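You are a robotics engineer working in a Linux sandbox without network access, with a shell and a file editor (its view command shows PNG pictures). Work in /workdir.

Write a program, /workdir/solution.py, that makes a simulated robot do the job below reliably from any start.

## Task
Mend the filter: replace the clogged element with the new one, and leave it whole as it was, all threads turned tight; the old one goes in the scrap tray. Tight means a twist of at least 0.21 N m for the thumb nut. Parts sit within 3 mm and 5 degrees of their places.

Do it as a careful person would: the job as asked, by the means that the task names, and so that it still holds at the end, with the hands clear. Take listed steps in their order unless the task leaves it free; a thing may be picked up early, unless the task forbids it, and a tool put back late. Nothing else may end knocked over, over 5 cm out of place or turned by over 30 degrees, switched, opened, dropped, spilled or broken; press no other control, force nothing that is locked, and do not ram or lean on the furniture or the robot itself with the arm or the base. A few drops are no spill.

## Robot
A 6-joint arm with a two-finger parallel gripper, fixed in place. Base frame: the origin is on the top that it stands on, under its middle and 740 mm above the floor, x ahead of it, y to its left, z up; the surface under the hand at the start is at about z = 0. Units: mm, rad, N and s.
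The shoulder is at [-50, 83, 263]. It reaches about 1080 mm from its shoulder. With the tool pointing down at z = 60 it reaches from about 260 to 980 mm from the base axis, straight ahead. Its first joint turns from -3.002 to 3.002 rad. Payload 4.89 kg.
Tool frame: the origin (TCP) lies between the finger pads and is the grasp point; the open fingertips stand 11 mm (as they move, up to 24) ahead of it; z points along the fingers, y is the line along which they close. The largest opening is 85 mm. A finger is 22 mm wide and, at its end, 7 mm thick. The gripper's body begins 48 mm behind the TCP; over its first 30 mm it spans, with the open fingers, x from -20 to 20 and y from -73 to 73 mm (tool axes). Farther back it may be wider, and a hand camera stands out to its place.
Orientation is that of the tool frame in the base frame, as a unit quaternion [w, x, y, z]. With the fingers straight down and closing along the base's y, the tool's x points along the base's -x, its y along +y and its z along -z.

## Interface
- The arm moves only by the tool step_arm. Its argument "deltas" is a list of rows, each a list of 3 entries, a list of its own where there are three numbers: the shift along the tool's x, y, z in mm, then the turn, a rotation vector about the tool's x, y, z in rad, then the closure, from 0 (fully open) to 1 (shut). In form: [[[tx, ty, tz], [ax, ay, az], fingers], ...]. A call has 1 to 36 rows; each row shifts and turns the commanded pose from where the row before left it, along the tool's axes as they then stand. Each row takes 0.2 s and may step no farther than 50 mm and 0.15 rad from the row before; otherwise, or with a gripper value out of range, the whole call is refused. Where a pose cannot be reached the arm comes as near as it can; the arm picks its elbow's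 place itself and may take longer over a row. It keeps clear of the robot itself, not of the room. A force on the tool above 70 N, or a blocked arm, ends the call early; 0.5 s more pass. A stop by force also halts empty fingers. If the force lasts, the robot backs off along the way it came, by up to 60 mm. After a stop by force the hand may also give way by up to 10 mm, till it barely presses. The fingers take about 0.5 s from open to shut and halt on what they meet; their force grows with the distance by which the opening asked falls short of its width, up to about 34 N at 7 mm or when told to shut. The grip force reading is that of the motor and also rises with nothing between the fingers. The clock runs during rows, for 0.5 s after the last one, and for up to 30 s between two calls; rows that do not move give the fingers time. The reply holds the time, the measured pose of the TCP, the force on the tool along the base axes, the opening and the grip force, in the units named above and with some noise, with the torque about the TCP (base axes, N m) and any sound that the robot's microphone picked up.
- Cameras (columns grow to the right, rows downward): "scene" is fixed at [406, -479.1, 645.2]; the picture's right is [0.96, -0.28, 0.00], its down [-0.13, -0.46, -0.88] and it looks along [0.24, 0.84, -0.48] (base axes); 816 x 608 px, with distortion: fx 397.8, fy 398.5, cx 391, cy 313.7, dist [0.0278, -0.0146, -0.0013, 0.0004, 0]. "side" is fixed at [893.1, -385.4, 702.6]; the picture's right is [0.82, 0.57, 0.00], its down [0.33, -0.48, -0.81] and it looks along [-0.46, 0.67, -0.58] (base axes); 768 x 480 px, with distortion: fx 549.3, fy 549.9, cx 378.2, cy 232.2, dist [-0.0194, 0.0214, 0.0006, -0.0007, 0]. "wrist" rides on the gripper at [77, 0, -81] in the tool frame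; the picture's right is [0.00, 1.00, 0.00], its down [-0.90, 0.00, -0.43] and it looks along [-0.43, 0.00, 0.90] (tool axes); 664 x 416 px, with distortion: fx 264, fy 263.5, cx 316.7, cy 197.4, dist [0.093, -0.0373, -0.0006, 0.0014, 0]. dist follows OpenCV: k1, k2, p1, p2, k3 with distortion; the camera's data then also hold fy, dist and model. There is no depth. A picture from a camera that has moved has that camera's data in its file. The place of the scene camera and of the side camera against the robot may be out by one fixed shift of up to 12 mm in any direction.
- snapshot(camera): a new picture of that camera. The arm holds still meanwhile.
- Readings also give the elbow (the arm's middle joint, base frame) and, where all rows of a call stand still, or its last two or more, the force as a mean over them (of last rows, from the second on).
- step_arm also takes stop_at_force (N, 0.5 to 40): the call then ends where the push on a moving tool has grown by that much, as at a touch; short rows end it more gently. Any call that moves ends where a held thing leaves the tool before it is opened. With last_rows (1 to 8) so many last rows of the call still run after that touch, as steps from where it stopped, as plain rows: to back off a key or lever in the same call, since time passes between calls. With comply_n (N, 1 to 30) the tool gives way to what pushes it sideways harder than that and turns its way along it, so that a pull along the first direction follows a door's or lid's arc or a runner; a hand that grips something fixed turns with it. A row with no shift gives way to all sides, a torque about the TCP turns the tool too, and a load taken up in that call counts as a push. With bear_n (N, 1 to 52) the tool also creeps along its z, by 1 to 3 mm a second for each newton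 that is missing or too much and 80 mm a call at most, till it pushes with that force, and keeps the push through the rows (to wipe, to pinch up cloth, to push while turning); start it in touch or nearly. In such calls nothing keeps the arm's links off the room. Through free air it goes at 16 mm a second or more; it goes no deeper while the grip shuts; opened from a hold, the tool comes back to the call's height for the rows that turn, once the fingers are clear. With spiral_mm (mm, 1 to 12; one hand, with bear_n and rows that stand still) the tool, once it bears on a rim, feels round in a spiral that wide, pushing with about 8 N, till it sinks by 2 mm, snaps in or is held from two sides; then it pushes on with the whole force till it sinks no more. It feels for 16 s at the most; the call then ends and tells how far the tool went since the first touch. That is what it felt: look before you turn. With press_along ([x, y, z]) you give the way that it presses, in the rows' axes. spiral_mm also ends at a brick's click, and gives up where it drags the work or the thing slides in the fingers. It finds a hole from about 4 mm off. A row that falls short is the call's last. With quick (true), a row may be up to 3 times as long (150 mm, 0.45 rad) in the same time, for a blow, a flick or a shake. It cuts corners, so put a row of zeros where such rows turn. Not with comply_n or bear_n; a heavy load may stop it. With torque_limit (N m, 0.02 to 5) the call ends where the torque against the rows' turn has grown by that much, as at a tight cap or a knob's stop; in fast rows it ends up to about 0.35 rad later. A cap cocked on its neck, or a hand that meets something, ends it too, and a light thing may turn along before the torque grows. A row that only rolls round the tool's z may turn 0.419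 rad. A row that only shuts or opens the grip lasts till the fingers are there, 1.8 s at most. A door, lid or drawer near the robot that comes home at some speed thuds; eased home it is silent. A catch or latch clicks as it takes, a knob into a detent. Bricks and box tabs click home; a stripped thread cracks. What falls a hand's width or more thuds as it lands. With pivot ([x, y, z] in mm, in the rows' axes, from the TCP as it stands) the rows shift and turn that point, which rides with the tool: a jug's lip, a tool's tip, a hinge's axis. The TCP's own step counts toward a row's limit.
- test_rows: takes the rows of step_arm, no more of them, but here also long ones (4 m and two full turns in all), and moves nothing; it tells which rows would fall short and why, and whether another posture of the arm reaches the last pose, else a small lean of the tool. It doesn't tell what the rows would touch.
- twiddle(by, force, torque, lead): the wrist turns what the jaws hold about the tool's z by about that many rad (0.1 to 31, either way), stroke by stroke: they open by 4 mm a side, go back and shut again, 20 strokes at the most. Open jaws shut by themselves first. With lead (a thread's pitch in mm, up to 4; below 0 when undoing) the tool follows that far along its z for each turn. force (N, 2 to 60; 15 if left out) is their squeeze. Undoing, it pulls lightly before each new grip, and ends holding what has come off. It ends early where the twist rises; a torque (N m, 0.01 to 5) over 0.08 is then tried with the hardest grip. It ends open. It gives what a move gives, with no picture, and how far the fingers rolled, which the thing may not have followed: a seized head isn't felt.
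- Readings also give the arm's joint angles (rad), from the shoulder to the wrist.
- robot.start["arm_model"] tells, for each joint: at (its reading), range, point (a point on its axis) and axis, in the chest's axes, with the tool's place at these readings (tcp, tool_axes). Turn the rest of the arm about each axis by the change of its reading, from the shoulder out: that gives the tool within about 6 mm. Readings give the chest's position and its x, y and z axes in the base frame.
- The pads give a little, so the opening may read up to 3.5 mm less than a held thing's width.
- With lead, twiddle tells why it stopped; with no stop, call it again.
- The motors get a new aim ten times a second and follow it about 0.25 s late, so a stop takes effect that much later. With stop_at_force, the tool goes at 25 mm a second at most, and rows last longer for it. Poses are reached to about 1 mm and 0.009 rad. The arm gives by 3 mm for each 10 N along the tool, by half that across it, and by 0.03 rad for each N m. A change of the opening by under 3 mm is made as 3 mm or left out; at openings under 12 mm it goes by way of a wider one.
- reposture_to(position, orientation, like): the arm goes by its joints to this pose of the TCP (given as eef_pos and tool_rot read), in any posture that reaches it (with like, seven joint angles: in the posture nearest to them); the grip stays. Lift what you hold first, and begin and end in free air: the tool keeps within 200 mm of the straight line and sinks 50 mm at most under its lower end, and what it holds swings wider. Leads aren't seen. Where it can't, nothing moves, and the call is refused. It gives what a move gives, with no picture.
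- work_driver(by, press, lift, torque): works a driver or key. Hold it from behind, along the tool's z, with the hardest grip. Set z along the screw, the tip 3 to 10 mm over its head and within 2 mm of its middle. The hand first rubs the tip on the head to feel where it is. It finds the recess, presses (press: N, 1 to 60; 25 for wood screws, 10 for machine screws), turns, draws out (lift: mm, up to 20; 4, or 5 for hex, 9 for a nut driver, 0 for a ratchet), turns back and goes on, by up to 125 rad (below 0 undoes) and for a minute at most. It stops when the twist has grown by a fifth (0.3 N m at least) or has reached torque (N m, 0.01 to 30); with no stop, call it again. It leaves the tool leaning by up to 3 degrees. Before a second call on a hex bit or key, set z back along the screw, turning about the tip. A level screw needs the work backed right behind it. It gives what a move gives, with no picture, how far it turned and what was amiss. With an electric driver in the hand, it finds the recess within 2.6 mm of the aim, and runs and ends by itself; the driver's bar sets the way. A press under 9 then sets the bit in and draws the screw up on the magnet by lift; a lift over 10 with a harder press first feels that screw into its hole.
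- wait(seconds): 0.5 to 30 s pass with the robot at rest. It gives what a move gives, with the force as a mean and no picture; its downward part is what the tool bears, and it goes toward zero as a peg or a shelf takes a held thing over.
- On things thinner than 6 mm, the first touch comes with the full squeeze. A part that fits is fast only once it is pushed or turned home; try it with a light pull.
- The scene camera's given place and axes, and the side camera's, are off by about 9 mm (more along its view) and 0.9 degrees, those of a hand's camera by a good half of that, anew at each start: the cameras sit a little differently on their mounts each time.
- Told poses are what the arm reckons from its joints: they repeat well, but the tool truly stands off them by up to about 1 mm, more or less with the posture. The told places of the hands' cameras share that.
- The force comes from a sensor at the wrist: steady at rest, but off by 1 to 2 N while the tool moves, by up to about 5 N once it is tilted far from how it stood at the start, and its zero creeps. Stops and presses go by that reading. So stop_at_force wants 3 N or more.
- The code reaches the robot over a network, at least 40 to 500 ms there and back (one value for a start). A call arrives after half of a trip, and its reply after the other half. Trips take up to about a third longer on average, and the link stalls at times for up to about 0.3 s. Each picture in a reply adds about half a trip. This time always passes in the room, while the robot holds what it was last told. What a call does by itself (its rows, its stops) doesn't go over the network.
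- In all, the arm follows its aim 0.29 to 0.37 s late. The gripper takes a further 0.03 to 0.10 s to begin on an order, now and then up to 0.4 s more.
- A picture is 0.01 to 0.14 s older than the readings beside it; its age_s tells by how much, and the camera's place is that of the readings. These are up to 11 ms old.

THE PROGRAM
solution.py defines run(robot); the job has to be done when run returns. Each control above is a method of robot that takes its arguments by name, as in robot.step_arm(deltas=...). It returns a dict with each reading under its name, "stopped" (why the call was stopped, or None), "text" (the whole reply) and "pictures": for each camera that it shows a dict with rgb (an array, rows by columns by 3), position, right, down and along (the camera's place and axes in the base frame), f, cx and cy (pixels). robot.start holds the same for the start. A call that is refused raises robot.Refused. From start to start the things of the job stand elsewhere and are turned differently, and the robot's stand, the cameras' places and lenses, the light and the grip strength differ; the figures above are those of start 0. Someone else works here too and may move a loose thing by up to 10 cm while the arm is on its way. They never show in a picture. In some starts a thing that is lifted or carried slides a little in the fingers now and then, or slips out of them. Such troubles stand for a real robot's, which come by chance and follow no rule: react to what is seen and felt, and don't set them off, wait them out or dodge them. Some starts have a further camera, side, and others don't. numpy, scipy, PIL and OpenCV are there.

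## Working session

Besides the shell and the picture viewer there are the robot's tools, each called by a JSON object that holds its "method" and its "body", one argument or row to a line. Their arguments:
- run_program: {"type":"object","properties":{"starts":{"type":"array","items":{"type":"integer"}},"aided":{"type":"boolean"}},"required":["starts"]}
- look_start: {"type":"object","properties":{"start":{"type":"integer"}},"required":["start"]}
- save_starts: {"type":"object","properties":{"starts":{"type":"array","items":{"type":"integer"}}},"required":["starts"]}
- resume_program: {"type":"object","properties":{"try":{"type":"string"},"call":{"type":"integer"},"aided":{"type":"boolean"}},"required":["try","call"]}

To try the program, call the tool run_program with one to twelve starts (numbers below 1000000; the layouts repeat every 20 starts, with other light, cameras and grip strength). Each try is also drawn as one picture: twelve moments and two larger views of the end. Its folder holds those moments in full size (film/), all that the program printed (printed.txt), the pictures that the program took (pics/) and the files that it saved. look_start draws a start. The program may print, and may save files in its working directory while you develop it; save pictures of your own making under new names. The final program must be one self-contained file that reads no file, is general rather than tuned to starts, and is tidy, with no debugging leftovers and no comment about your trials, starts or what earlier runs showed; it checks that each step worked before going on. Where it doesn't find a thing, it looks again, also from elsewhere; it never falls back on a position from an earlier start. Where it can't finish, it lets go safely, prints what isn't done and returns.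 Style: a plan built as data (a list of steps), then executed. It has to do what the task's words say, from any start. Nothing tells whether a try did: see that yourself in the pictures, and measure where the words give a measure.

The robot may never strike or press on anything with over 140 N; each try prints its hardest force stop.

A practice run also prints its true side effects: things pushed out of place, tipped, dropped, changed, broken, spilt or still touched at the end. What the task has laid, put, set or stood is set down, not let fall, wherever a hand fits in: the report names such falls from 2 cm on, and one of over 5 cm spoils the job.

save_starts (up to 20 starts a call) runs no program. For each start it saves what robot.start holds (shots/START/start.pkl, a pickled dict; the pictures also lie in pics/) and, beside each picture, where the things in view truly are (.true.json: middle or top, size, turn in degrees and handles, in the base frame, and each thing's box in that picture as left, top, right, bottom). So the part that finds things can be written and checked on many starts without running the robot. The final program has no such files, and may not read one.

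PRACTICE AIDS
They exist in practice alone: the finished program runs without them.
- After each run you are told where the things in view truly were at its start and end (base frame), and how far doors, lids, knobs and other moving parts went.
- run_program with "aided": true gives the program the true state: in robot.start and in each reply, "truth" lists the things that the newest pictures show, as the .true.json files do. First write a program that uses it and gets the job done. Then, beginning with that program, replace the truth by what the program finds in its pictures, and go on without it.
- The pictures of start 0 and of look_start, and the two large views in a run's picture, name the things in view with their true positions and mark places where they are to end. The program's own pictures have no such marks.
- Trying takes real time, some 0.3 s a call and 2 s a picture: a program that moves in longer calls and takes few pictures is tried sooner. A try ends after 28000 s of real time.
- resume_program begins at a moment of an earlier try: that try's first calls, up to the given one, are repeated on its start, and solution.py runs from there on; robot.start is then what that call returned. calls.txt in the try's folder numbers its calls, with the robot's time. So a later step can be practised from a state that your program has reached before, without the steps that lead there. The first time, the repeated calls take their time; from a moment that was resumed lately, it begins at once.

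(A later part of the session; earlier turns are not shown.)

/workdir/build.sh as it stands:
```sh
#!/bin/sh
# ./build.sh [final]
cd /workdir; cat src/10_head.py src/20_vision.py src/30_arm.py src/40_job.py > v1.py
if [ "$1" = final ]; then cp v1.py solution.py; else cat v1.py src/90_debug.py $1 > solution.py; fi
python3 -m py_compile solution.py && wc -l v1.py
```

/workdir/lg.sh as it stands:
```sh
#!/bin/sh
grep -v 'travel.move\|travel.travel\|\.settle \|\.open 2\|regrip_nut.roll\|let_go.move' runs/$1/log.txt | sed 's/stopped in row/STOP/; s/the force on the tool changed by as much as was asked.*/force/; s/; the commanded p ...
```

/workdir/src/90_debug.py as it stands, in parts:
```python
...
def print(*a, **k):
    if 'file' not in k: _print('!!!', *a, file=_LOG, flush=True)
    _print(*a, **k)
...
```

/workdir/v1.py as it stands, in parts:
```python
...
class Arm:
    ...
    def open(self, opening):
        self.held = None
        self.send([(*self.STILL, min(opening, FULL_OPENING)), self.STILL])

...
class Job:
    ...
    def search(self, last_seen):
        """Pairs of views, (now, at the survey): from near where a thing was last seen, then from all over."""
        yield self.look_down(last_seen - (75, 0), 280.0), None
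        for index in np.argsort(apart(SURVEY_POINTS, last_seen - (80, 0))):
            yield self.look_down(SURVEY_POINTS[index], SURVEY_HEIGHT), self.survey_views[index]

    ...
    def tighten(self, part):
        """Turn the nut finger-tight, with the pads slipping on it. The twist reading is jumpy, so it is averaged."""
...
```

{"method": "run_program", "body": {
  "starts": [234,235,236,237,238,239,240,241,242,243,244,245],
  "aided": true
}}

```text
start 234: the program ran to its end; ended at 595 s after 379 calls; force stops 0; side effects: none; picture: runs/034_start234/film.png
truly, at the start (base frame, mm): new element middle [637.0, -37.0, 25.0], turned 138.0 degrees; filter housing middle [500.0, 140.0, 73.0], turned 0.0 degrees; sealing collar middle [500.0, 140.0, 116.0], turned 0.0 degrees; thumb nut middle [500.0, 140.0, 129.0], turned 0.0 degrees; scrap tray top [750.0, 250.0, 4.0], turned 180.0 degrees; leaflet middle [405.0, 402.0, 133.0], turned 18.0 degrees
truly, at the end (base frame, mm): new element middle [500.0, 140.0, 65.0], turned 138.0 degrees; filter housing middle [499.0, 140.0, 73.0], turned -3.0 degrees; sealing collar middle [500.0, 140.0, 116.0], turned -8.0 degrees; thumb nut middle [500.0, 140.0, 129.0], turned 135.0 degrees; clogged element middle [750.0, 251.0, 29.0], turned -8.0 degrees; scrap tray top [750.0, 250.0, 4.0], turned 180.0 degrees; scrap tray middle [750.0, 250.0, 15.0], turned 0.0 degrees; torch middle [880.0, -35.0, 22.0], turned -13.0 degrees; leaflet middle [405.0, 402.0, 133.0], turned 18.0 degrees
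The nut took a twist of 0.34 N m.
The filter is whole again with the new element, and the old one is in the scrap tray.

start 235: the program ran to its end; ended at 653 s after 380 calls; force stops 0; side effects: none; picture: runs/034_start235/film.png
truly, at the start (base frame, mm): new element middle [652.0, 152.0, 25.0], turned -40.0 degrees; filter housing middle [500.0, 90.0, 73.0], turned 0.0 degrees; sealing collar middle [500.0, 90.0, 116.0], turned 0.0 degrees; thumb nut middle [500.0, 90.0, 129.0], turned 0.0 degrees; scrap tray top [778.0, 96.0, 4.0], turned -123.0 degrees; leaflet middle [459.0, 398.0, 133.0], turned 1.0 degrees
truly, at the end (base frame, mm): new element middle [500.0, 89.0, 65.0], turned -40.0 degrees; filter housing middle [500.0, 90.0, 73.0], turned 0.0 degrees; sealing collar middle [499.0, 90.0, 116.0], turned -57.0 degrees; thumb nut middle [500.0, 90.0, 129.0], turned -172.0 degrees; clogged element middle [778.0, 99.0, 29.0], turned 0.0 degrees; scrap tray top [778.0, 96.0, 4.0], turned -123.0 degrees; scrap tray middle [778.0, 96.0, 15.0], turned 57.0 degrees; torch middle [880.0, -85.0, 22.0], turned -13.0 degrees
The nut took a twist of 0.45 N m.
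The filter is whole again with the new element, and the old one is in the scrap tray.

start 236: the program ran to its end; ended at 637 s after 394 calls; force stops 0; side effects: none; picture: runs/034_start236/film.png
truly, at the start (base frame, mm): new element middle [734.0, 260.0, 25.0], turned -54.0 degrees; filter housing middle [550.0, 240.0, 73.0], turned 0.0 degrees; sealing collar middle [550.0, 240.0, 116.0], turned 0.0 degrees; thumb nut middle [550.0, 240.0, 129.0], turned 0.0 degrees; scrap tray top [875.0, 221.0, 4.0], turned 133.0 degrees
truly, at the end (base frame, mm): new element middle [551.0, 240.0, 65.0], turned -54.0 degrees; filter housing middle [551.0, 240.0, 73.0], turned 0.0 degrees; sealing collar middle [550.0, 239.0, 116.0], turned 0.0 degrees; thumb nut middle [550.0, 240.0, 129.0], turned 172.0 degrees; clogged element middle [874.0, 220.0, 29.0], turned 0.0 degrees; scrap tray top [875.0, 221.0, 4.0], turned 134.0 degrees; scrap tray middle [875.0, 221.0, 15.0], turned -46.0 degrees; torch middle [930.0, 65.0, 22.0], turned -13.0 degrees
The nut took a twist of 0.34 N m.
The filter is whole again with the new element, and the old one is in the scrap tray.

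start 237: the program ran to its end; ended at 730 s after 415 calls; force stops 0; side effects: none; picture: runs/034_start237/film.png
truly, at the start (base frame, mm): new element middle [605.0, 269.0, 25.0], turned 155.0 degrees; filter housing middle [550.0, 190.0, 73.0], turned 0.0 degrees; sealing collar middle [550.0, 190.0, 116.0], turned 0.0 degrees; thumb nut middle [550.0, 190.0, 129.0], turned 0.0 degrees; scrap tray top [840.0, 194.0, 4.0], turned -66.0 degrees; leaflet middle [624.0, 510.0, 133.0], turned 9.0 degrees
truly, at the end (base frame, mm): new element middle [550.0, 190.0, 65.0], turned 152.0 degrees; filter housing middle [550.0, 189.0, 73.0], turned 0.0 degrees; sealing collar middle [550.0, 190.0, 116.0], turned 16.0 degrees; thumb nut middle [550.0, 190.0, 129.0], turned 177.0 degrees; clogged element middle [841.0, 196.0, 29.0], turned 0.0 degrees; scrap tray top [840.0, 194.0, 4.0], turned -66.0 degrees; scrap tray middle [840.0, 194.0, 15.0], turned 114.0 degrees; torch middle [930.0, 15.0, 22.0], turned -13.0 degrees; leaflet middle [624.0, 510.0, 133.0], turned 9.0 degrees
Setback: the fingers missed the new element; trying again.
The nut took a twist of 0.32 N m.
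The filter is whole again with the new element, and the old one is in the scrap tray.

start 238: the program ran to its end; ended at 631 s after 377 calls; force stops 0; side effects: none; picture: runs/034_start238/film.png
truly, at the start (base frame, mm): new element middle [759.0, 94.0, 25.0], turned 143.0 degrees; filter housing middle [450.0, 90.0, 73.0], turned 0.0 degrees; sealing collar middle [450.0, 90.0, 116.0], turned 0.0 degrees; thumb nut middle [450.0, 90.0, 129.0], turned 0.0 degrees; scrap tray top [630.0, -13.0, 4.0], turned -82.0 degrees; leaflet middle [512.0, 261.0, 133.0], turned 0.0 degrees
truly, at the end (base frame, mm): new element middle [451.0, 90.0, 65.0], turned 143.0 degrees; filter housing middle [450.0, 90.0, 73.0], turned 0.0 degrees; sealing collar middle [450.0, 90.0, 116.0], turned 1.0 degrees; thumb nut middle [450.0, 90.0, 129.0], turned -168.0 degrees; clogged element middle [630.0, -13.0, 29.0], turned 0.0 degrees; scrap tray top [630.0, -13.0, 4.0], turned -82.0 degrees; scrap tray middle [630.0, -13.0, 15.0], turned 98.0 degrees; torch middle [830.0, -85.0, 22.0], turned -13.0 degrees; leaflet middle [512.0, 261.0, 133.0], turned 0.0 degrees
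The nut took a twist of 0.35 N m.
The filter is whole again with the new element, and the old one is in the scrap tray.

start 239: the program ran to its end; ended at 955 s after 487 calls; force stops 0; side effects: none; picture: runs/034_start239/film.png
truly, at the start (base frame, mm): new element middle [871.0, 156.0, 25.0], turned 44.0 degrees; filter housing middle [550.0, 90.0, 73.0], turned 0.0 degrees; sealing collar middle [550.0, 90.0, 116.0], turned 0.0 degrees; thumb nut middle [550.0, 90.0, 129.0], turned 0.0 degrees; scrap tray top [724.0, 154.0, 4.0], turned 166.0 degrees; leaflet middle [463.0, 370.0, 133.0], turned -8.0 degrees
truly, at the end (base frame, mm): new element middle [550.0, 90.0, 65.0], turned 44.0 degrees; filter housing middle [550.0, 90.0, 73.0], turned -73.0 degrees; sealing collar middle [551.0, 90.0, 116.0], turned 9.0 degrees; thumb nut middle [550.0, 90.0, 129.0], turned -170.0 degrees; clogged element middle [725.0, 153.0, 29.0], turned 0.0 degrees; scrap tray top [724.0, 154.0, 4.0], turned 166.0 degrees; scrap tray middle [724.0, 154.0, 15.0], turned -14.0 degrees; leaflet middle [463.0, 370.0, 133.0], turned -8.0 degrees; torch middle [930.0, -85.0, 22.0], turned -13.0 degrees
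Setback: the filter housing slipped out of the fingers; trying again.
Setback: the sealing collar slipped out of the fingers; trying again.
The nut took a twist of 0.34 N m.
The filter is whole again with the new element, and the old one is in the scrap tray.

start 240: the program ran to its end; ended at 688 s after 381 calls; force stops 0; side effects: none; picture: runs/034_start240/film.png
truly, at the start (base frame, mm): new element middle [617.0, 298.0, 25.0], turned -60.0 degrees; filter housing middle [500.0, 190.0, 73.0], turned 0.0 degrees; sealing collar middle [500.0, 190.0, 116.0], turned 0.0 degrees; thumb nut middle [500.0, 190.0, 129.0], turned 0.0 degrees; scrap tray top [600.0, 83.0, 4.0], turned 42.0 degrees; leaflet middle [509.0, 455.0, 133.0], turned -3.0 degrees
truly, at the end (base frame, mm): new element middle [501.0, 191.0, 65.0], turned -60.0 degrees; filter housing middle [500.0, 190.0, 73.0], turned 0.0 degrees; sealing collar middle [500.0, 190.0, 116.0], turned 0.0 degrees; thumb nut middle [500.0, 190.0, 129.0], turned 125.0 degrees; clogged element middle [601.0, 84.0, 29.0], turned 0.0 degrees; scrap tray top [600.0, 83.0, 4.0], turned 42.0 degrees; scrap tray middle [600.0, 83.0, 15.0], turned -138.0 degrees; torch middle [880.0, 15.0, 22.0], turned -13.0 degrees; leaflet middle [509.0, 455.0, 133.0], turned -3.0 degrees
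The nut took a twist of 0.32 N m.
The filter is whole again with the new element, and the old one is in the scrap tray.

start 241: the program ran to its end; ended at 670 s after 383 calls; force stops 0; side effects: none; picture: runs/034_start241/film.png
truly, at the start (base frame, mm): new element middle [600.0, 37.0, 25.0], turned -11.0 degrees; filter housing middle [500.0, 140.0, 73.0], turned 0.0 degrees; sealing collar middle [500.0, 140.0, 116.0], turned 0.0 degrees; thumb nut middle [500.0, 140.0, 129.0], turned 0.0 degrees; scrap tray top [724.0, 180.0, 4.0], turned 7.0 degrees
truly, at the end (base frame, mm): new element middle [500.0, 140.0, 65.0], turned -11.0 degrees; filter housing middle [500.0, 140.0, 73.0], turned 0.0 degrees; sealing collar middle [500.0, 140.0, 116.0], turned -56.0 degrees; thumb nut middle [500.0, 140.0, 129.0], turned 133.0 degrees; clogged element middle [724.0, 181.0, 29.0], turned 0.0 degrees; scrap tray top [724.0, 180.0, 4.0], turned 7.0 degrees; scrap tray middle [724.0, 180.0, 15.0], turned -173.0 degrees; leaflet middle [569.0, 410.0, 133.0], turned -15.0 degrees; torch middle [880.0, -35.0, 22.0], turned -13.0 degrees
The nut took a twist of 0.29 N m.
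The filter is whole again with the new element, and the old one is in the scrap tray.

start 242: the program ran to its end; ended at 655 s after 403 calls; force stops 0; side effects: none; picture: runs/034_start242/film.png
truly, at the start (base frame, mm): new element middle [723.0, 134.0, 25.0], turned -2.0 degrees; filter housing middle [500.0, 140.0, 73.0], turned 0.0 degrees; sealing collar middle [500.0, 140.0, 116.0], turned 0.0 degrees; thumb nut middle [500.0, 140.0, 129.0], turned 0.0 degrees; scrap tray top [663.0, 33.0, 4.0], turned 176.0 degrees; leaflet middle [461.0, 410.0, 133.0], turned -16.0 degrees
truly, at the end (base frame, mm): new element middle [501.0, 140.0, 65.0], turned -2.0 degrees; filter housing middle [500.0, 140.0, 73.0], turned 0.0 degrees; sealing collar middle [500.0, 140.0, 116.0], turned -1.0 degrees; thumb nut middle [500.0, 140.0, 129.0], turned 132.0 degrees; clogged element middle [664.0, 34.0, 29.0], turned 0.0 degrees; scrap tray top [663.0, 33.0, 4.0], turned 176.0 degrees; scrap tray middle [663.0, 33.0, 15.0], turned -4.0 degrees; torch middle [880.0, -35.0, 22.0], turned -13.0 degrees
The nut took a twist of 0.30 N m.
The filter is whole again with the new element, and the old one is in the scrap tray.

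start 243: the program ran to its end; ended at 762 s after 451 calls; force stops 0; side effects: none; picture: runs/034_start243/film.png
truly, at the start (base frame, mm): new element middle [598.0, 45.0, 25.0], turned -87.0 degrees; filter housing middle [500.0, 140.0, 73.0], turned 0.0 degrees; sealing collar middle [500.0, 140.0, 116.0], turned 0.0 degrees; thumb nut middle [500.0, 140.0, 129.0], turned 0.0 degrees; scrap tray top [674.0, 183.0, 4.0], turned -40.0 degrees; leaflet middle [556.0, 428.0, 133.0], turned 6.0 degrees; scrap tray middle [674.0, 183.0, 15.0], turned 140.0 degrees
truly, at the end (base frame, mm): new element middle [500.0, 141.0, 65.0], turned -82.0 degrees; filter housing middle [501.0, 140.0, 73.0], turned -4.0 degrees; sealing collar middle [500.0, 140.0, 116.0], turned 0.0 degrees; thumb nut middle [500.0, 140.0, 129.0], turned -178.0 degrees; clogged element middle [675.0, 182.0, 29.0], turned 0.0 degrees; scrap tray top [674.0, 183.0, 4.0], turned -40.0 degrees; scrap tray middle [674.0, 183.0, 15.0], turned 140.0 degrees; leaflet middle [556.0, 428.0, 133.0], turned 6.0 degrees; torch middle [880.0, -35.0, 22.0], turned -13.0 degrees
Setback: the filter housing slipped out of the fingers; trying again.
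The nut took a twist of 0.26 N m.
The filter is whole again with the new element, and the old one is in the scrap tray.

start 244: the program ran to its end; ended at 681 s after 381 calls; force stops 0; side effects: none; picture: runs/034_start244/film.png
truly, at the start (base frame, mm): new element middle [437.0, 81.0, 25.0], turned 100.0 degrees; filter housing middle [400.0, 190.0, 73.0], turned 0.0 degrees; sealing collar middle [400.0, 190.0, 116.0], turned 0.0 degrees; thumb nut middle [400.0, 190.0, 129.0], turned 0.0 degrees; scrap tray top [650.0, 300.0, 4.0], turned 180.0 degrees
truly, at the end (base frame, mm): new element middle [400.0, 190.0, 65.0], turned 100.0 degrees; filter housing middle [400.0, 190.0, 73.0], turned 0.0 degrees; sealing collar middle [400.0, 190.0, 116.0], turned 0.0 degrees; thumb nut middle [400.0, 190.0, 129.0], turned 69.0 degrees; clogged element middle [650.0, 300.0, 29.0], turned 0.0 degrees; scrap tray top [650.0, 300.0, 4.0], turned 180.0 degrees; scrap tray middle [650.0, 300.0, 15.0], turned 0.0 degrees; leaflet middle [383.0, 502.0, 133.0], turned -2.0 degrees; torch middle [780.0, 15.0, 22.0], turned -13.0 degrees
Setback: the fingers missed the magnet ring; trying again.
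The nut took a twist of 0.34 N m.
The filter is whole again with the new element, and the old one is in the scrap tray.

start 245: the program ran to its end; ended at 633 s after 382 calls; force stops 0; side effects: none; picture: runs/034_start245/film.png
truly, at the start (base frame, mm): new element middle [749.0, 74.0, 25.0], turned 84.0 degrees; filter housing middle [550.0, 140.0, 73.0], turned 0.0 degrees; sealing collar middle [550.0, 140.0, 116.0], turned 0.0 degrees; thumb nut middle [550.0, 140.0, 129.0], turned 0.0 degrees; scrap tray top [800.0, 250.0, 4.0], turned 180.0 degrees; leaflet middle [485.0, 407.0, 133.0], turned 16.0 degrees
truly, at the end (base frame, mm): new element middle [551.0, 140.0, 65.0], turned 80.0 degrees; filter housing middle [550.0, 140.0, 73.0], turned 0.0 degrees; sealing collar middle [550.0, 140.0, 116.0], turned -34.0 degrees; thumb nut middle [550.0, 140.0, 129.0], turned 139.0 degrees; clogged element middle [800.0, 250.0, 29.0], turned 0.0 degrees; scrap tray top [800.0, 250.0, 4.0], turned 180.0 degrees; scrap tray middle [800.0, 250.0, 15.0], turned 0.0 degrees; leaflet middle [485.0, 407.0, 133.0], turned 16.0 degrees; torch middle [930.0, -35.0, 22.0], turned -13.0 degrees
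The nut took a twist of 0.32 N m.
The filter is whole again with the new element, and the old one is in the scrap tray.
```

```bash
cd /workdir; cat > t_tight.py <<'E'
import glob,re,sys,numpy as np
for f in sorted(glob.glob(f'runs/{sys.argv[1]}_*/log.txt')):
    A=open(f).readlines()
    T=lambda l: float(re.search(r'T \[[^,]*, [^,]*, ([^\]]*)\]',l)[1])
    L=[l for l in A if re.match(r'\d+ t [\d.]+ tighten.roll',l)]
    if not L: continue
    zero=np.mean([T(l) for l in A if re.match(r'\d+ t [\d.]+ (inspect|tighten.let_go)',l)])
    tz=np.array([T(l) for l in L]); ff=np.mean([float(l.split(' ff ')[1].split()[0]) for l in L])
    print(f.split('/')[1],'ff %.1f zero %.3f'%(ff,zero),len(tz),np.round(tz.reshape(-1,12).mean(1),2),tz.max())
E
python3 t_tight.py 034
```

```text
034_start234 ff 42.6 zero -0.003 24 [0.39 0.34] 0.52
034_start235 ff 42.5 zero 0.016 24 [0.42 0.45] 0.68
034_start236 ff 31.1 zero 0.002 48 [0.33 0.29 0.33 0.34] 0.52
034_start237 ff 38.9 zero 0.015 48 [0.33 0.26 0.34 0.32] 0.51
034_start238 ff 30.9 zero 0.001 24 [0.32 0.35] 0.52
034_start239 ff 34.5 zero 0.029 24 [0.36 0.34] 0.52
034_start240 ff 34.4 zero 0.001 24 [0.31 0.32] 0.47
034_start241 ff 38.4 zero -0.013 24 [0.29 0.29] 0.5
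034_start242 ff 35.3 zero 0.005 48 [0.28 0.27 0.32 0.3 ] 0.48
034_start243 ff 30.4 zero -0.005 72 [0.29 0.29 0.32 0.29 0.27 0.26] 0.49
034_start244 ff 34.2 zero 0.014 24 [0.35 0.34] 0.53
034_start245 ff 41.6 zero -0.010 24 [0.3  0.32] 0.51
```

View /workdir/runs/034_start239/film.png

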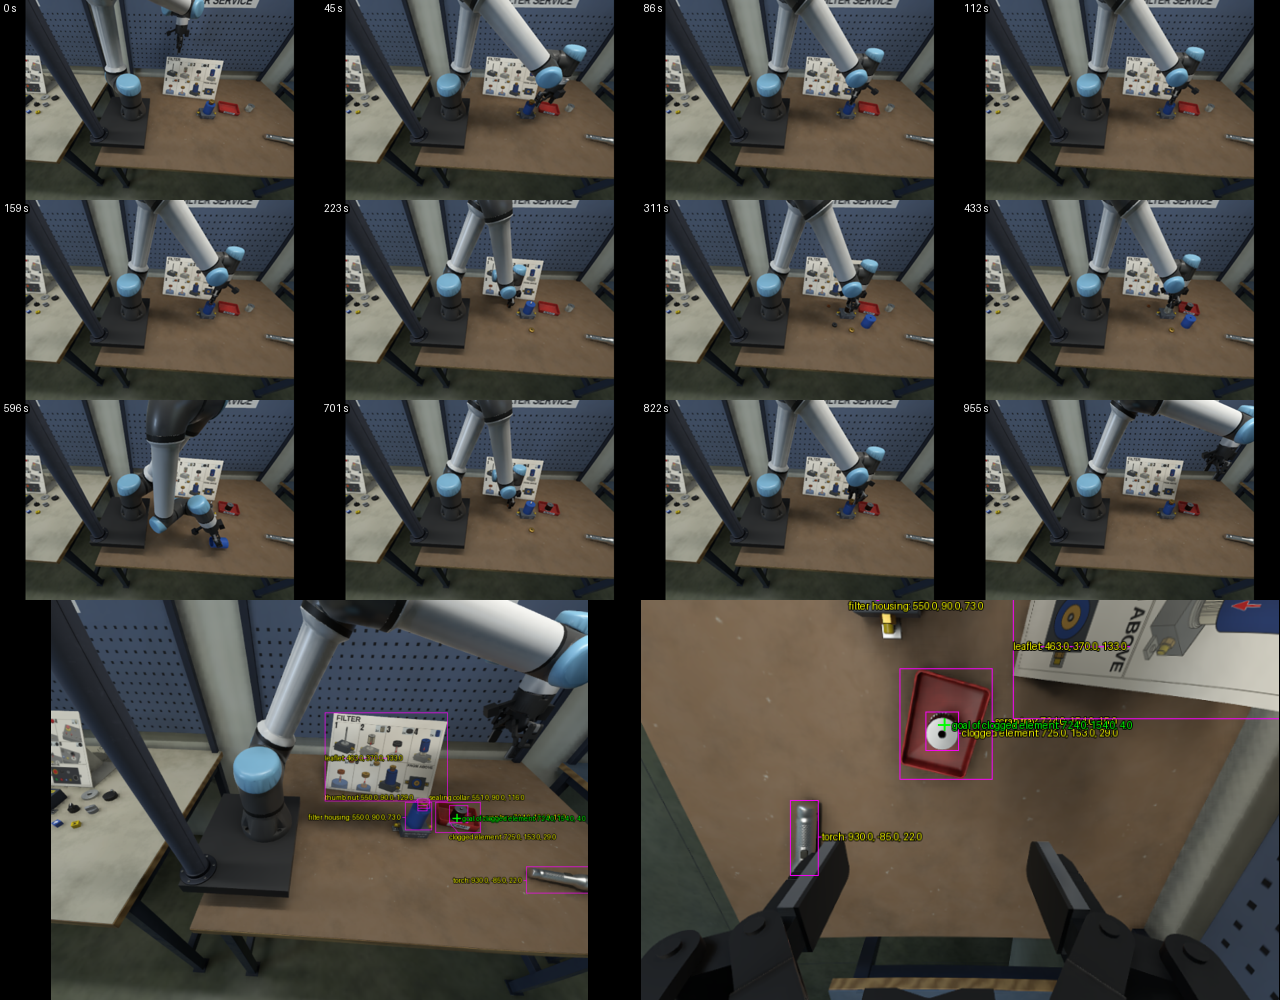

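```bash
cd /workdir && cat src/x_inject.py
```

```text
# fault injection for practice
_cfg = {}
def _setup(robot):
    seed = int(abs(robot.start['eef_pos'][0]) * 10) + SEED
    rng = _cfg['rng'] = np.random.default_rng(seed)
    carries = [(s, p) for s, p in PLAN if s in ('park', 'scrap', 'fit')]
    w = np.array([WEIGHT.get(p.name, 1.0) for s, p in carries])
    _cfg['drops'] = [carries[i] for i in rng.choice(len(carries), DROPS, replace=False, p=w / w.sum())]
    _cfg['flip'] = dict(FLIPS[seed % len(FLIPS)])
    print('INJECT', [(s, p.name) for s, p in _cfg['drops']], [p.name for p in _cfg['flip']])
_att2 = attempt
def attempt(action, *a):
    _cfg['step'] = (action.__name__, a[0] if a else None); _cfg['job'] = action.__self__
    return _att2(action, *a)
_send = Arm.send
def _inj_send(self, rows, **opt):
    if self.held and not opt and _cfg['step'] in _cfg['drops'] and len(rows) > 2 and abs(rows[0][0][2]) < 1 and np.hypot(*rows[0][0][:2]) > 3 and self.aim[2] > 150 and 'reposition' not in _who():
        _cfg['drops'].remove(_cfg['step'])
        p, R, ds = self.aim.copy(), self.axes.copy(), []
        for r in rows:
            p = p + R @ r[0]; R = R @ Rotation.from_rotvec(r[1]).as_matrix(); ds.append(apart(p[:2], _cfg['job'].axis))
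        k = int(np.argmin(abs(np.array(ds[:-1]) - _cfg['rng'].uniform(30, 130))))
        held, self.held = self.held, None
        _send(self, rows[:k + 1] + [(*rows[k + 1][:2], self.width + 10), self.STILL, self.STILL])
        self.held = held
        print('INJECTED DROP', held.name, 'at', round(ds[k]))
        return _send(self, [(*self.STILL, 0.0)])
    return _send(self, rows, **opt)
Arm.send = _inj_send
_exam = Job.examine
def _inj_exam(self, part, *a):
    seen = _exam(self, part, *a)
    if seen and seen.upright and _cfg['step'][0] == 'fit' and _cfg['flip'].get(part, 0) > 0:
        _cfg['flip'][part] -= 1; seen.upright = False; print('FORCED TURN', part.name)
    return seen
Job.examine = _inj_exam
_run3 = run
def run(robot):
    _setup(robot); _run3(robot)
SEED, DROPS = 1, 1
WEIGHT = {'new element': 2, 'clogged element': 2, 'filter housing': 1, 'thumb nut': 2}
FLIPS = [[(NUT, 2)], [(HOUSING, 2)]]
```

```bash
cd /workdir && sed -i 's/^SEED, DROPS = .*/SEED, DROPS = 5, 2/; s/^FLIPS = .*/FLIPS = [[]]/; s/^WEIGHT = .*/WEIGHT = {}/' src/x_inject.py && ./build.sh src/x_inject.py
```

```text
1101 v1.py
```

{"method": "run_program", "body": {
  "starts": [246,247,248,249,250,251,252,253,254,255],
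  "aided": true
}}

```text
start 246: the program ran to its end; ended at 777 s after 480 calls; force stops 0; side effects: none; picture: runs/035_start246/film.png
truly, at the start (base frame, mm): new element middle [486.0, 161.0, 25.0], turned -88.0 degrees; filter housing middle [400.0, 90.0, 73.0], turned 0.0 degrees; sealing collar middle [400.0, 90.0, 116.0], turned 0.0 degrees; thumb nut middle [400.0, 90.0, 129.0], turned 0.0 degrees; scrap tray top [650.0, 200.0, 4.0], turned 180.0 degrees; leaflet middle [344.0, 407.0, 133.0], turned -7.0 degrees
truly, at the end (base frame, mm): new element middle [400.0, 90.0, 65.0], turned -88.0 degrees; filter housing middle [401.0, 90.0, 73.0], turned 0.0 degrees; sealing collar middle [400.0, 90.0, 116.0], turned -72.0 degrees; thumb nut middle [400.0, 90.0, 129.0], turned -87.0 degrees; clogged element middle [649.0, 201.0, 29.0], turned 0.0 degrees; scrap tray top [650.0, 200.0, 4.0], turned 180.0 degrees; scrap tray middle [650.0, 200.0, 15.0], turned 0.0 degrees; leaflet middle [344.0, 407.0, 133.0], turned -7.0 degrees; torch middle [780.0, -85.0, 22.0], turned -13.0 degrees
INJECT [('park', 'thumb nut'), ('fit', 'sealing collar')] []
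INJECTED DROP thumb nut at 42
Setback: the thumb nut slipped out of the fingers; trying again.
INJECTED DROP sealing collar at 68
Setback: the sealing collar slipped out of the fingers; trying again.
Setback: the sealing collar slipped out of the fingers; trying again.
The nut took a twist of 0.41 N m.
The filter is whole again with the new element, and the old one is in the scrap tray.

start 247: the program ran to its end; ended at 759 s after 476 calls; force stops 0; side effects: none; picture: runs/035_start247/film.png
truly, at the start (base frame, mm): new element middle [693.0, 278.0, 25.0], turned 68.0 degrees; filter housing middle [550.0, 240.0, 73.0], turned 0.0 degrees; sealing collar middle [550.0, 240.0, 116.0], turned 0.0 degrees; thumb nut middle [550.0, 240.0, 129.0], turned 0.0 degrees; scrap tray top [800.0, 350.0, 4.0], turned 180.0 degrees; leaflet middle [424.0, 460.0, 133.0], turned -11.0 degrees
truly, at the end (base frame, mm): new element middle [551.0, 239.0, 65.0], turned 68.0 degrees; filter housing middle [550.0, 239.0, 73.0], turned 0.0 degrees; sealing collar middle [551.0, 239.0, 116.0], turned 1.0 degrees; thumb nut middle [550.0, 240.0, 129.0], turned 175.0 degrees; clogged element middle [800.0, 350.0, 29.0], turned 101.0 degrees; scrap tray top [800.0, 350.0, 4.0], turned 180.0 degrees; scrap tray middle [800.0, 350.0, 15.0], turned 0.0 degrees; torch middle [929.0, 62.0, 22.0], turned -11.0 degrees; leaflet middle [424.0, 460.0, 133.0], turned -11.0 degrees
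INJECT [('fit', 'sealing collar'), ('scrap', 'clogged element')] []
INJECTED DROP clogged element at 50
Setback: the clogged element slipped out of the fingers; trying again.
Setback: the hand met something on its way down to the clogged element; trying again.
INJECTED DROP sealing collar at 112
Setback: the sealing collar slipped out of the fingers; trying again.
The nut took a twist of 0.30 N m.
The filter is whole again with the new element, and the old one is in the scrap tray.

start 248: the program ran to its end; ended at 788 s after 416 calls; force stops 0; side effects: none; picture: runs/035_start248/film.png
truly, at the start (base frame, mm): new element middle [705.0, 34.0, 25.0], turned -52.0 degrees; filter housing middle [550.0, 90.0, 73.0], turned 0.0 degrees; sealing collar middle [550.0, 90.0, 116.0], turned 0.0 degrees; thumb nut middle [550.0, 90.0, 129.0], turned 0.0 degrees; scrap tray top [770.0, 156.0, 4.0], turned 30.0 degrees; leaflet middle [577.0, 384.0, 133.0], turned -4.0 degrees
truly, at the end (base frame, mm): new element middle [551.0, 90.0, 65.0], turned -52.0 degrees; filter housing middle [550.0, 90.0, 73.0], turned 0.0 degrees; sealing collar middle [550.0, 90.0, 116.0], turned 44.0 degrees; thumb nut middle [550.0, 90.0, 129.0], turned -154.0 degrees; clogged element middle [771.0, 156.0, 29.0], turned 0.0 degrees; scrap tray top [770.0, 156.0, 4.0], turned 30.0 degrees; scrap tray middle [770.0, 156.0, 15.0], turned -150.0 degrees; leaflet middle [577.0, 384.0, 133.0], turned -4.0 degrees; torch middle [930.0, -85.0, 22.0], turned -13.0 degrees
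INJECT [('park', 'thumb nut'), ('fit', 'sealing collar')] []
INJECTED DROP thumb nut at 111
Setback: the thumb nut slipped out of the fingers; trying again.
INJECTED DROP sealing collar at 67
Setback: the sealing collar slipped out of the fingers; trying again.
The nut took a twist of 0.36 N m.
The filter is whole again with the new element, and the old one is in the scrap tray.

start 249: the program ran to its end; ended at 676 s after 437 calls; force stops 0; side effects: none; picture: runs/035_start249/film.png
truly, at the start (base frame, mm): new element middle [821.0, 176.0, 25.0], turned -21.0 degrees; filter housing middle [500.0, 240.0, 73.0], turned 0.0 degrees; sealing collar middle [500.0, 240.0, 116.0], turned 0.0 degrees; thumb nut middle [500.0, 240.0, 129.0], turned 0.0 degrees; scrap tray top [616.0, 149.0, 4.0], turned 119.0 degrees; scrap tray middle [616.0, 149.0, 15.0], turned -61.0 degrees
truly, at the end (base frame, mm): new element middle [501.0, 240.0, 65.0], turned -21.0 degrees; filter housing middle [500.0, 240.0, 73.0], turned 0.0 degrees; sealing collar middle [500.0, 240.0, 116.0], turned 0.0 degrees; thumb nut middle [500.0, 240.0, 129.0], turned -170.0 degrees; clogged element middle [615.0, 149.0, 29.0], turned 0.0 degrees; scrap tray top [616.0, 149.0, 4.0], turned 119.0 degrees; scrap tray middle [616.0, 149.0, 15.0], turned -61.0 degrees; leaflet middle [461.0, 440.0, 133.0], turned 16.0 degrees; torch middle [880.0, 65.0, 22.0], turned -13.0 degrees
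INJECT [('park', 'magnet ring'), ('park', 'thumb nut')] []
INJECTED DROP thumb nut at 77
Setback: the thumb nut slipped out of the fingers; trying again.
INJECTED DROP magnet ring at 71
Setback: the magnet ring slipped out of the fingers; trying again.
The nut took a twist of 0.30 N m.
The filter is whole again with the new element, and the old one is in the scrap tray.

start 250: the program ran to its end; ended at 777 s after 419 calls; force stops 0; side effects: none; picture: runs/035_start250/film.png
truly, at the start (base frame, mm): new element middle [658.0, 164.0, 25.0], turned 72.0 degrees; filter housing middle [550.0, 190.0, 73.0], turned 0.0 degrees; sealing collar middle [550.0, 190.0, 116.0], turned 0.0 degrees; thumb nut middle [550.0, 190.0, 129.0], turned 0.0 degrees; scrap tray top [800.0, 300.0, 4.0], turned 180.0 degrees
truly, at the end (base frame, mm): new element middle [550.0, 190.0, 65.0], turned 50.0 degrees; filter housing middle [550.0, 190.0, 73.0], turned 0.0 degrees; sealing collar middle [550.0, 190.0, 116.0], turned 0.0 degrees; thumb nut middle [550.0, 190.0, 129.0], turned 113.0 degrees; clogged element middle [800.0, 300.0, 29.0], turned -79.0 degrees; scrap tray top [800.0, 300.0, 4.0], turned 180.0 degrees; scrap tray middle [800.0, 300.0, 15.0], turned 0.0 degrees; leaflet middle [485.0, 352.0, 133.0], turned 3.0 degrees; torch middle [930.0, 15.0, 22.0], turned -13.0 degrees
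INJECT [('fit', 'thumb nut'), ('scrap', 'clogged element')] []
INJECTED DROP clogged element at 99
Setback: the clogged element slipped out of the fingers; trying again.
INJECTED DROP thumb nut at 65
Setback: the thumb nut slipped out of the fingers; trying again.
The nut took a twist of 0.31 N m.
The filter is whole again with the new element, and the old one is in the scrap tray.

start 251: the program ran to its end; ended at 676 s after 410 calls; force stops 0; side effects: none; picture: runs/035_start251/film.png
truly, at the start (base frame, mm): new element middle [821.0, 113.0, 25.0], turned -61.0 degrees; filter housing middle [500.0, 90.0, 73.0], turned 0.0 degrees; sealing collar middle [500.0, 90.0, 116.0], turned 0.0 degrees; thumb nut middle [500.0, 90.0, 129.0], turned 0.0 degrees; scrap tray top [626.0, 109.0, 4.0], turned 92.0 degrees; leaflet middle [439.0, 361.0, 133.0], turned 17.0 degrees
truly, at the end (base frame, mm): new element middle [500.0, 90.0, 65.0], turned -61.0 degrees; filter housing middle [500.0, 90.0, 73.0], turned 0.0 degrees; sealing collar middle [500.0, 90.0, 116.0], turned 0.0 degrees; thumb nut middle [500.0, 90.0, 129.0], turned 127.0 degrees; clogged element middle [626.0, 110.0, 29.0], turned 0.0 degrees; scrap tray top [626.0, 109.0, 4.0], turned 92.0 degrees; scrap tray middle [626.0, 109.0, 15.0], turned -88.0 degrees; leaflet middle [439.0, 361.0, 133.0], turned 17.0 degrees; torch middle [880.0, -85.0, 22.0], turned -13.0 degrees
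INJECT [('fit', 'thumb nut'), ('fit', 'filter housing')] []
INJECTED DROP filter housing at 105
Setback: the filter housing slipped out of the fingers; trying again.
INJECTED DROP thumb nut at 89
Setback: the thumb nut slipped out of the fingers; trying again.
The nut took a twist of 0.31 N m.
The filter is whole again with the new element, and the old one is in the scrap tray.

start 252: the program ran to its end; ended at 700 s after 435 calls; force stops 0; side effects: none; picture: runs/035_start252/film.png
truly, at the start (base frame, mm): new element middle [484.0, 415.0, 25.0], turned 149.0 degrees; filter housing middle [500.0, 240.0, 73.0], turned 0.0 degrees; sealing collar middle [500.0, 240.0, 116.0], turned 0.0 degrees; thumb nut middle [500.0, 240.0, 129.0], turned 0.0 degrees; scrap tray top [750.0, 350.0, 4.0], turned 180.0 degrees
truly, at the end (base frame, mm): new element middle [501.0, 241.0, 65.0], turned 149.0 degrees; filter housing middle [500.0, 240.0, 73.0], turned 0.0 degrees; sealing collar middle [500.0, 240.0, 116.0], turned 0.0 degrees; thumb nut middle [500.0, 240.0, 129.0], turned 180.0 degrees; clogged element middle [749.0, 352.0, 29.0], turned 0.0 degrees; scrap tray top [750.0, 350.0, 4.0], turned 180.0 degrees; scrap tray middle [750.0, 350.0, 15.0], turned 0.0 degrees; leaflet middle [508.0, 568.0, 133.0], turned 1.0 degrees; torch middle [880.0, 65.0, 22.0], turned -13.0 degrees
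INJECT [('park', 'magnet ring'), ('park', 'thumb nut')] []
INJECTED DROP thumb nut at 70
Setback: the thumb nut slipped out of the fingers; trying again.
INJECTED DROP magnet ring at 113
Setback: the magnet ring slipped out of the fingers; trying again.
The nut took a twist of 0.31 N m.
The filter is whole again with the new element, and the old one is in the scrap tray.

start 253: the program ran to its end; ended at 809 s after 507 calls; force stops 0; side effects: none; picture: runs/035_start253/film.png
truly, at the start (base frame, mm): new element middle [783.0, 172.0, 25.0], turned -99.0 degrees; filter housing middle [550.0, 190.0, 73.0], turned 0.0 degrees; sealing collar middle [550.0, 190.0, 116.0], turned 0.0 degrees; thumb nut middle [550.0, 190.0, 129.0], turned 0.0 degrees; scrap tray top [800.0, 300.0, 4.0], turned 180.0 degrees; leaflet middle [436.0, 381.0, 133.0], turned -6.0 degrees; scrap tray middle [800.0, 300.0, 15.0], turned 0.0 degrees
truly, at the end (base frame, mm): new element middle [551.0, 190.0, 65.0], turned -99.0 degrees; filter housing middle [550.0, 190.0, 73.0], turned 40.0 degrees; sealing collar middle [551.0, 190.0, 116.0], turned -1.0 degrees; thumb nut middle [550.0, 190.0, 129.0], turned 178.0 degrees; clogged element middle [798.0, 302.0, 29.0], turned 0.0 degrees; scrap tray top [800.0, 300.0, 4.0], turned -180.0 degrees; scrap tray middle [800.0, 300.0, 15.0], turned 0.0 degrees; torch middle [930.0, 15.0, 22.0], turned -13.0 degrees; leaflet middle [436.0, 381.0, 133.0], turned -6.0 degrees
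INJECT [('fit', 'filter housing'), ('fit', 'sealing collar')] []
INJECTED DROP filter housing at 67
Setback: the filter housing slipped out of the fingers; trying again.
INJECTED DROP sealing collar at 111
Setback: the sealing collar slipped out of the fingers; trying again.
The nut took a twist of 0.40 N m.
The filter is whole again with the new element, and the old one is in the scrap tray.

start 254: the program ran to its end; ended at 390 s after 234 calls; force stops 0; side effects: none; picture: runs/035_start254/film.png
truly, at the start (base frame, mm): new element middle [637.0, -37.0, 25.0], turned 138.0 degrees; filter housing middle [500.0, 140.0, 73.0], turned 0.0 degrees; sealing collar middle [500.0, 140.0, 116.0], turned 0.0 degrees; thumb nut middle [500.0, 140.0, 129.0], turned 0.0 degrees; scrap tray top [750.0, 250.0, 4.0], turned 180.0 degrees; leaflet middle [405.0, 402.0, 133.0], turned 18.0 degrees
truly, at the end (base frame, mm): new element middle [637.0, -37.0, 25.0], turned 138.0 degrees; magnet ring middle [471.0, 169.0, 40.0], turned 0.0 degrees; filter housing middle [608.0, 61.0, 39.0], turned 0.0 degrees; sealing collar middle [559.0, 260.0, 5.0], turned 0.0 degrees; thumb nut middle [500.0, 6.0, 9.0], turned -136.0 degrees; clogged element middle [500.0, 139.0, 65.0], turned -1.0 degrees; scrap tray top [750.0, 250.0, 4.0], turned 180.0 degrees; leaflet middle [405.0, 402.0, 133.0], turned 18.0 degrees; scrap tray middle [750.0, 250.0, 15.0], turned 0.0 degrees
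INJECT [('park', 'magnet ring'), ('park', 'thumb nut')] []
INJECTED DROP thumb nut at 66
Setback: the thumb nut slipped out of the fingers; trying again.
INJECTED DROP magnet ring at 44
Setback: the magnet ring slipped out of the fingers; trying again.
Setback: the hand met something on its way down to the magnet ring; trying again.
Setback: the hand met something on its way down to the magnet ring; trying again.
Setback: the hand met something on its way down to the magnet ring; trying again.
Setback: the hand met something on its way down to the magnet ring; trying again.
Setback: the hand met something on its way down to the magnet ring; giving up.
Stopped because it failed too often. Not done: park (magnet ring), scrap (clogged element), fit (new element), fit (magnet ring), fit (filter housing), fit (sealing collar), fit (thumb nut), screw_down (thumb nut), tighten (thumb nut), inspect (thumb nut).

start 255: the program ran to its end; ended at 625 s after 373 calls; force stops 0; side effects: none; picture: runs/035_start255/film.png
truly, at the start (base frame, mm): new element middle [652.0, 152.0, 25.0], turned -40.0 degrees; filter housing middle [500.0, 90.0, 73.0], turned 0.0 degrees; sealing collar middle [500.0, 90.0, 116.0], turned 0.0 degrees; thumb nut middle [500.0, 90.0, 129.0], turned 0.0 degrees; scrap tray top [778.0, 96.0, 4.0], turned -123.0 degrees; leaflet middle [459.0, 398.0, 133.0], turned 1.0 degrees
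truly, at the end (base frame, mm): new element middle [501.0, 90.0, 65.0], turned -36.0 degrees; magnet ring middle [501.0, 90.0, 96.0], turned 34.0 degrees; filter housing middle [602.0, 101.0, 29.0], turned 4.0 degrees; sealing collar middle [500.0, 222.0, 5.0], turned 0.0 degrees; thumb nut middle [501.0, -42.0, 9.0], turned 139.0 degrees; clogged element middle [777.0, 95.0, 29.0], turned 0.0 degrees; scrap tray top [778.0, 96.0, 4.0], turned -123.0 degrees; scrap tray middle [778.0, 96.0, 15.0], turned 57.0 degrees; leaflet middle [459.0, 398.0, 133.0], turned 1.0 degrees; torch middle [880.0, -85.0, 22.0], turned -13.0 degrees
INJECT [('fit', 'magnet ring'), ('park', 'magnet ring')] []
Setback: the thumb nut slipped out of the fingers; trying again.
INJECTED DROP magnet ring at 113
Setback: the magnet ring slipped out of the fingers; trying again.
INJECTED DROP magnet ring at 68
Setback: the magnet ring slipped out of the fingers; trying again.
Setback: the filter housing slipped out of the fingers; trying again.
Setback: the hand met something on its way down to the filter housing; trying again.
Setback: the hand met something on its way down to the filter housing; trying again.
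Setback: the hand met something on its way down to the filter housing; trying again.
Setback: the hand met something on its way down to the filter housing; trying again.
Setback: the hand met something on its way down to the filter housing; giving up.
Stopped because it failed too often. Not done: fit (filter housing), fit (sealing collar), fit (thumb nut), screw_down (thumb nut), tighten (thumb nut), inspect (thumb nut).
```

```bash
cd /workdir; for s in 255 254; do ./lg.sh 035_start$s 250 | grep -B3 "met something" | grep "best_grip\|feel" | cut -c1-210; done; ./lg.sh 035_start255 200 | grep -B8 "housing slipped" | cut -c1-190; grep -n "SNAP" runs/035_start255/log.txt | tail -4 | cut -c1-100
```

```text
       best_grip ['filter housing'] -> Grip(place=([602.7 , 101.33]), low=11.600000000000001, width=58.0, yaw=(-1.513906781767472), lean=(-0.0))
310 t 516.1 fit.take.pick_up.reposition.close_on.feel 17 {'saf': 5.0} p [603.4, 100.9, 40.4] F [0.3, -0.9, 1.2] Tz 0.0 w 80.4 j6 1.454 ff 0.8 STOP 17: force
       best_grip ['filter housing'] -> Grip(place=([602.4 , 101.46]), low=11.600000000000001, width=58.0, yaw=(-1.5044044175246656), lean=(-0.0))
325 t 542.1 fit.take.pick_up.reposition.close_on.feel 17 {'saf': 5.0} p [603.3, 101.0, 40.3] F [0.3, -0.8, 2.0] Tz -0.02 w 80.4 j6 1.443 ff 1.1 STOP 17: force
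       best_grip ['filter housing'] -> Grip(place=([602.5 , 101.45]), low=11.600000000000001, width=58.0, yaw=(-1.5151874108117416), lean=(-0.0))
340 t 568.1 fit.take.pick_up.reposition.close_on.feel 17 {'saf': 5.0} p [603.2, 100.7, 40.6] F [1.0, -0.9, 2.0] Tz 0.01 w 80.4 j6 1.454 ff 0.2 STOP 17: force
       best_grip ['filter housing'] -> Grip(place=([602.38, 101.38]), low=11.600000000000001, width=58.0, yaw=(-1.4883004736860324), lean=(-0.0))
355 t 594.3 fit.take.pick_up.reposition.close_on.feel 17 {'saf': 5.0} p [603.3, 100.1, 40.5] F [0.8, -0.8, 2.0] Tz -0.01 w 80.4 j6 1.424 ff 0.2 STOP 17: force
       best_grip ['filter housing'] -> Grip(place=([602.71, 101.4 ]), low=11.600000000000001, width=58.0, yaw=(-1.5039291727893285), lean=(-0.0))
371 t 621.5 fit.take.pick_up.reposition.close_on.feel 17 {'saf': 5.0} p [603.6, 101.3, 40.4] F [0.1, -0.7, 1.3] Tz 0.0 w 80.4 j6 1.443 ff 0.3 STOP 17: force
177 t 307.2 park.take.pick_up.grasp.close_on.feel 18 {'saf': 5.0} p [472.1, 168.3, 54.6] F [-1.1, -0.5, 0.8] Tz -0.03 w 54.1 j6 0.665 ff 0.1 STOP 15: force
189 t 325.0 park.take.pick_up.grasp.close_on.feel 18 {'saf': 5.0} p [470.4, 169.3, 54.7] F [-0.8, -1.6, 1.2] Tz -0.03 w 54.1 j6 1.066 ff 0.1 STOP 15: force
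203 t 345.0 park.take.pick_up.grasp.close_on.feel 18 {'saf': 5.0} p [470.7, 167.4, 57.7] F [-1.3, -0.4, -1.1] Tz -0.04 w 54.1 j6 0.283 ff 0.0 STOP 14: force
217 t 364.8 park.take.pick_up.grasp.close_on.feel 18 {'saf': 5.0} p [471.4, 168.2, 62.2] F [-0.1, 0.7, -0.9] Tz 0.04 w 54.1 j6 1.461 ff 0.3 STOP 13: force
232 t 387.0 park.take.pick_up.grasp.close_on.feel 18 {'saf': 5.0} p [471.5, 169.0, 54.8] F [0.6, -0.5, -0.2] Tz -0.03 w 54.1 j6 1.065 ff 0.0 STOP 15: force
       examine ['filter housing', ([608.58,  10.01]), 0.0] -> (([609.32,  10.69]), 0.0, True, None)
       best_grip ['filter housing'] -> Grip(place=([609.32,  10.69]), low=(51.0), width=58.0, yaw=(0.0), lean=(0.0))
287 t 481.1 SNAP fit.take.pick_up.grasp.look 
288 t 484.1 fit.take.pick_up.grasp.close_on.feel 9 {'saf': 5.0} p [610.0, 10.5, 70.9] F [1.0, -0.7, 0.3] Tz 0.0 w 80.4 j6 -0.225 ff 0.0 
289 t 486.6 fit.take.pick_up.grasp.close_on.grasp 7  p [610.0, 10.5, 70.9] F [0.68, -0.81, 0.54] Tz 0.01 w 58.0 j6 -0.225 ff 40.0 
290 t 486.6 SNAP fit.take.pick_up.grasp.look ('HELD', ([-1. ,  0.5,  0.1]), 'tilt', 0)
       measure ['filter housing', (78.0), ([610. ,  10.5])] -> [609.06  10.5 ] r 28.56 sup 0.79 q 0.35
291 t 488.1 fit.take.move 2  p [609.6, 10.4, 90.9] F [0.2, -0.4, -1.2] Tz -0.01 w 58.0 j6 -0.225 ff 40.6 
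!!! Setback: the filter housing slipped out of the fingers; trying again.
574:360 t 602.6 SNAP fit.take.pick_up.locate.search.look_down.look 
578:363 t 606.4 SNAP fit.take.pick_up.locate.search.look_down.look 
582:365 t 609.5 SNAP fit.take.pick_up.locate.examine.look_down.look 
585:367 t 611.5 SNAP fit.take.pick_up.locate.examine.look_down.look 
```

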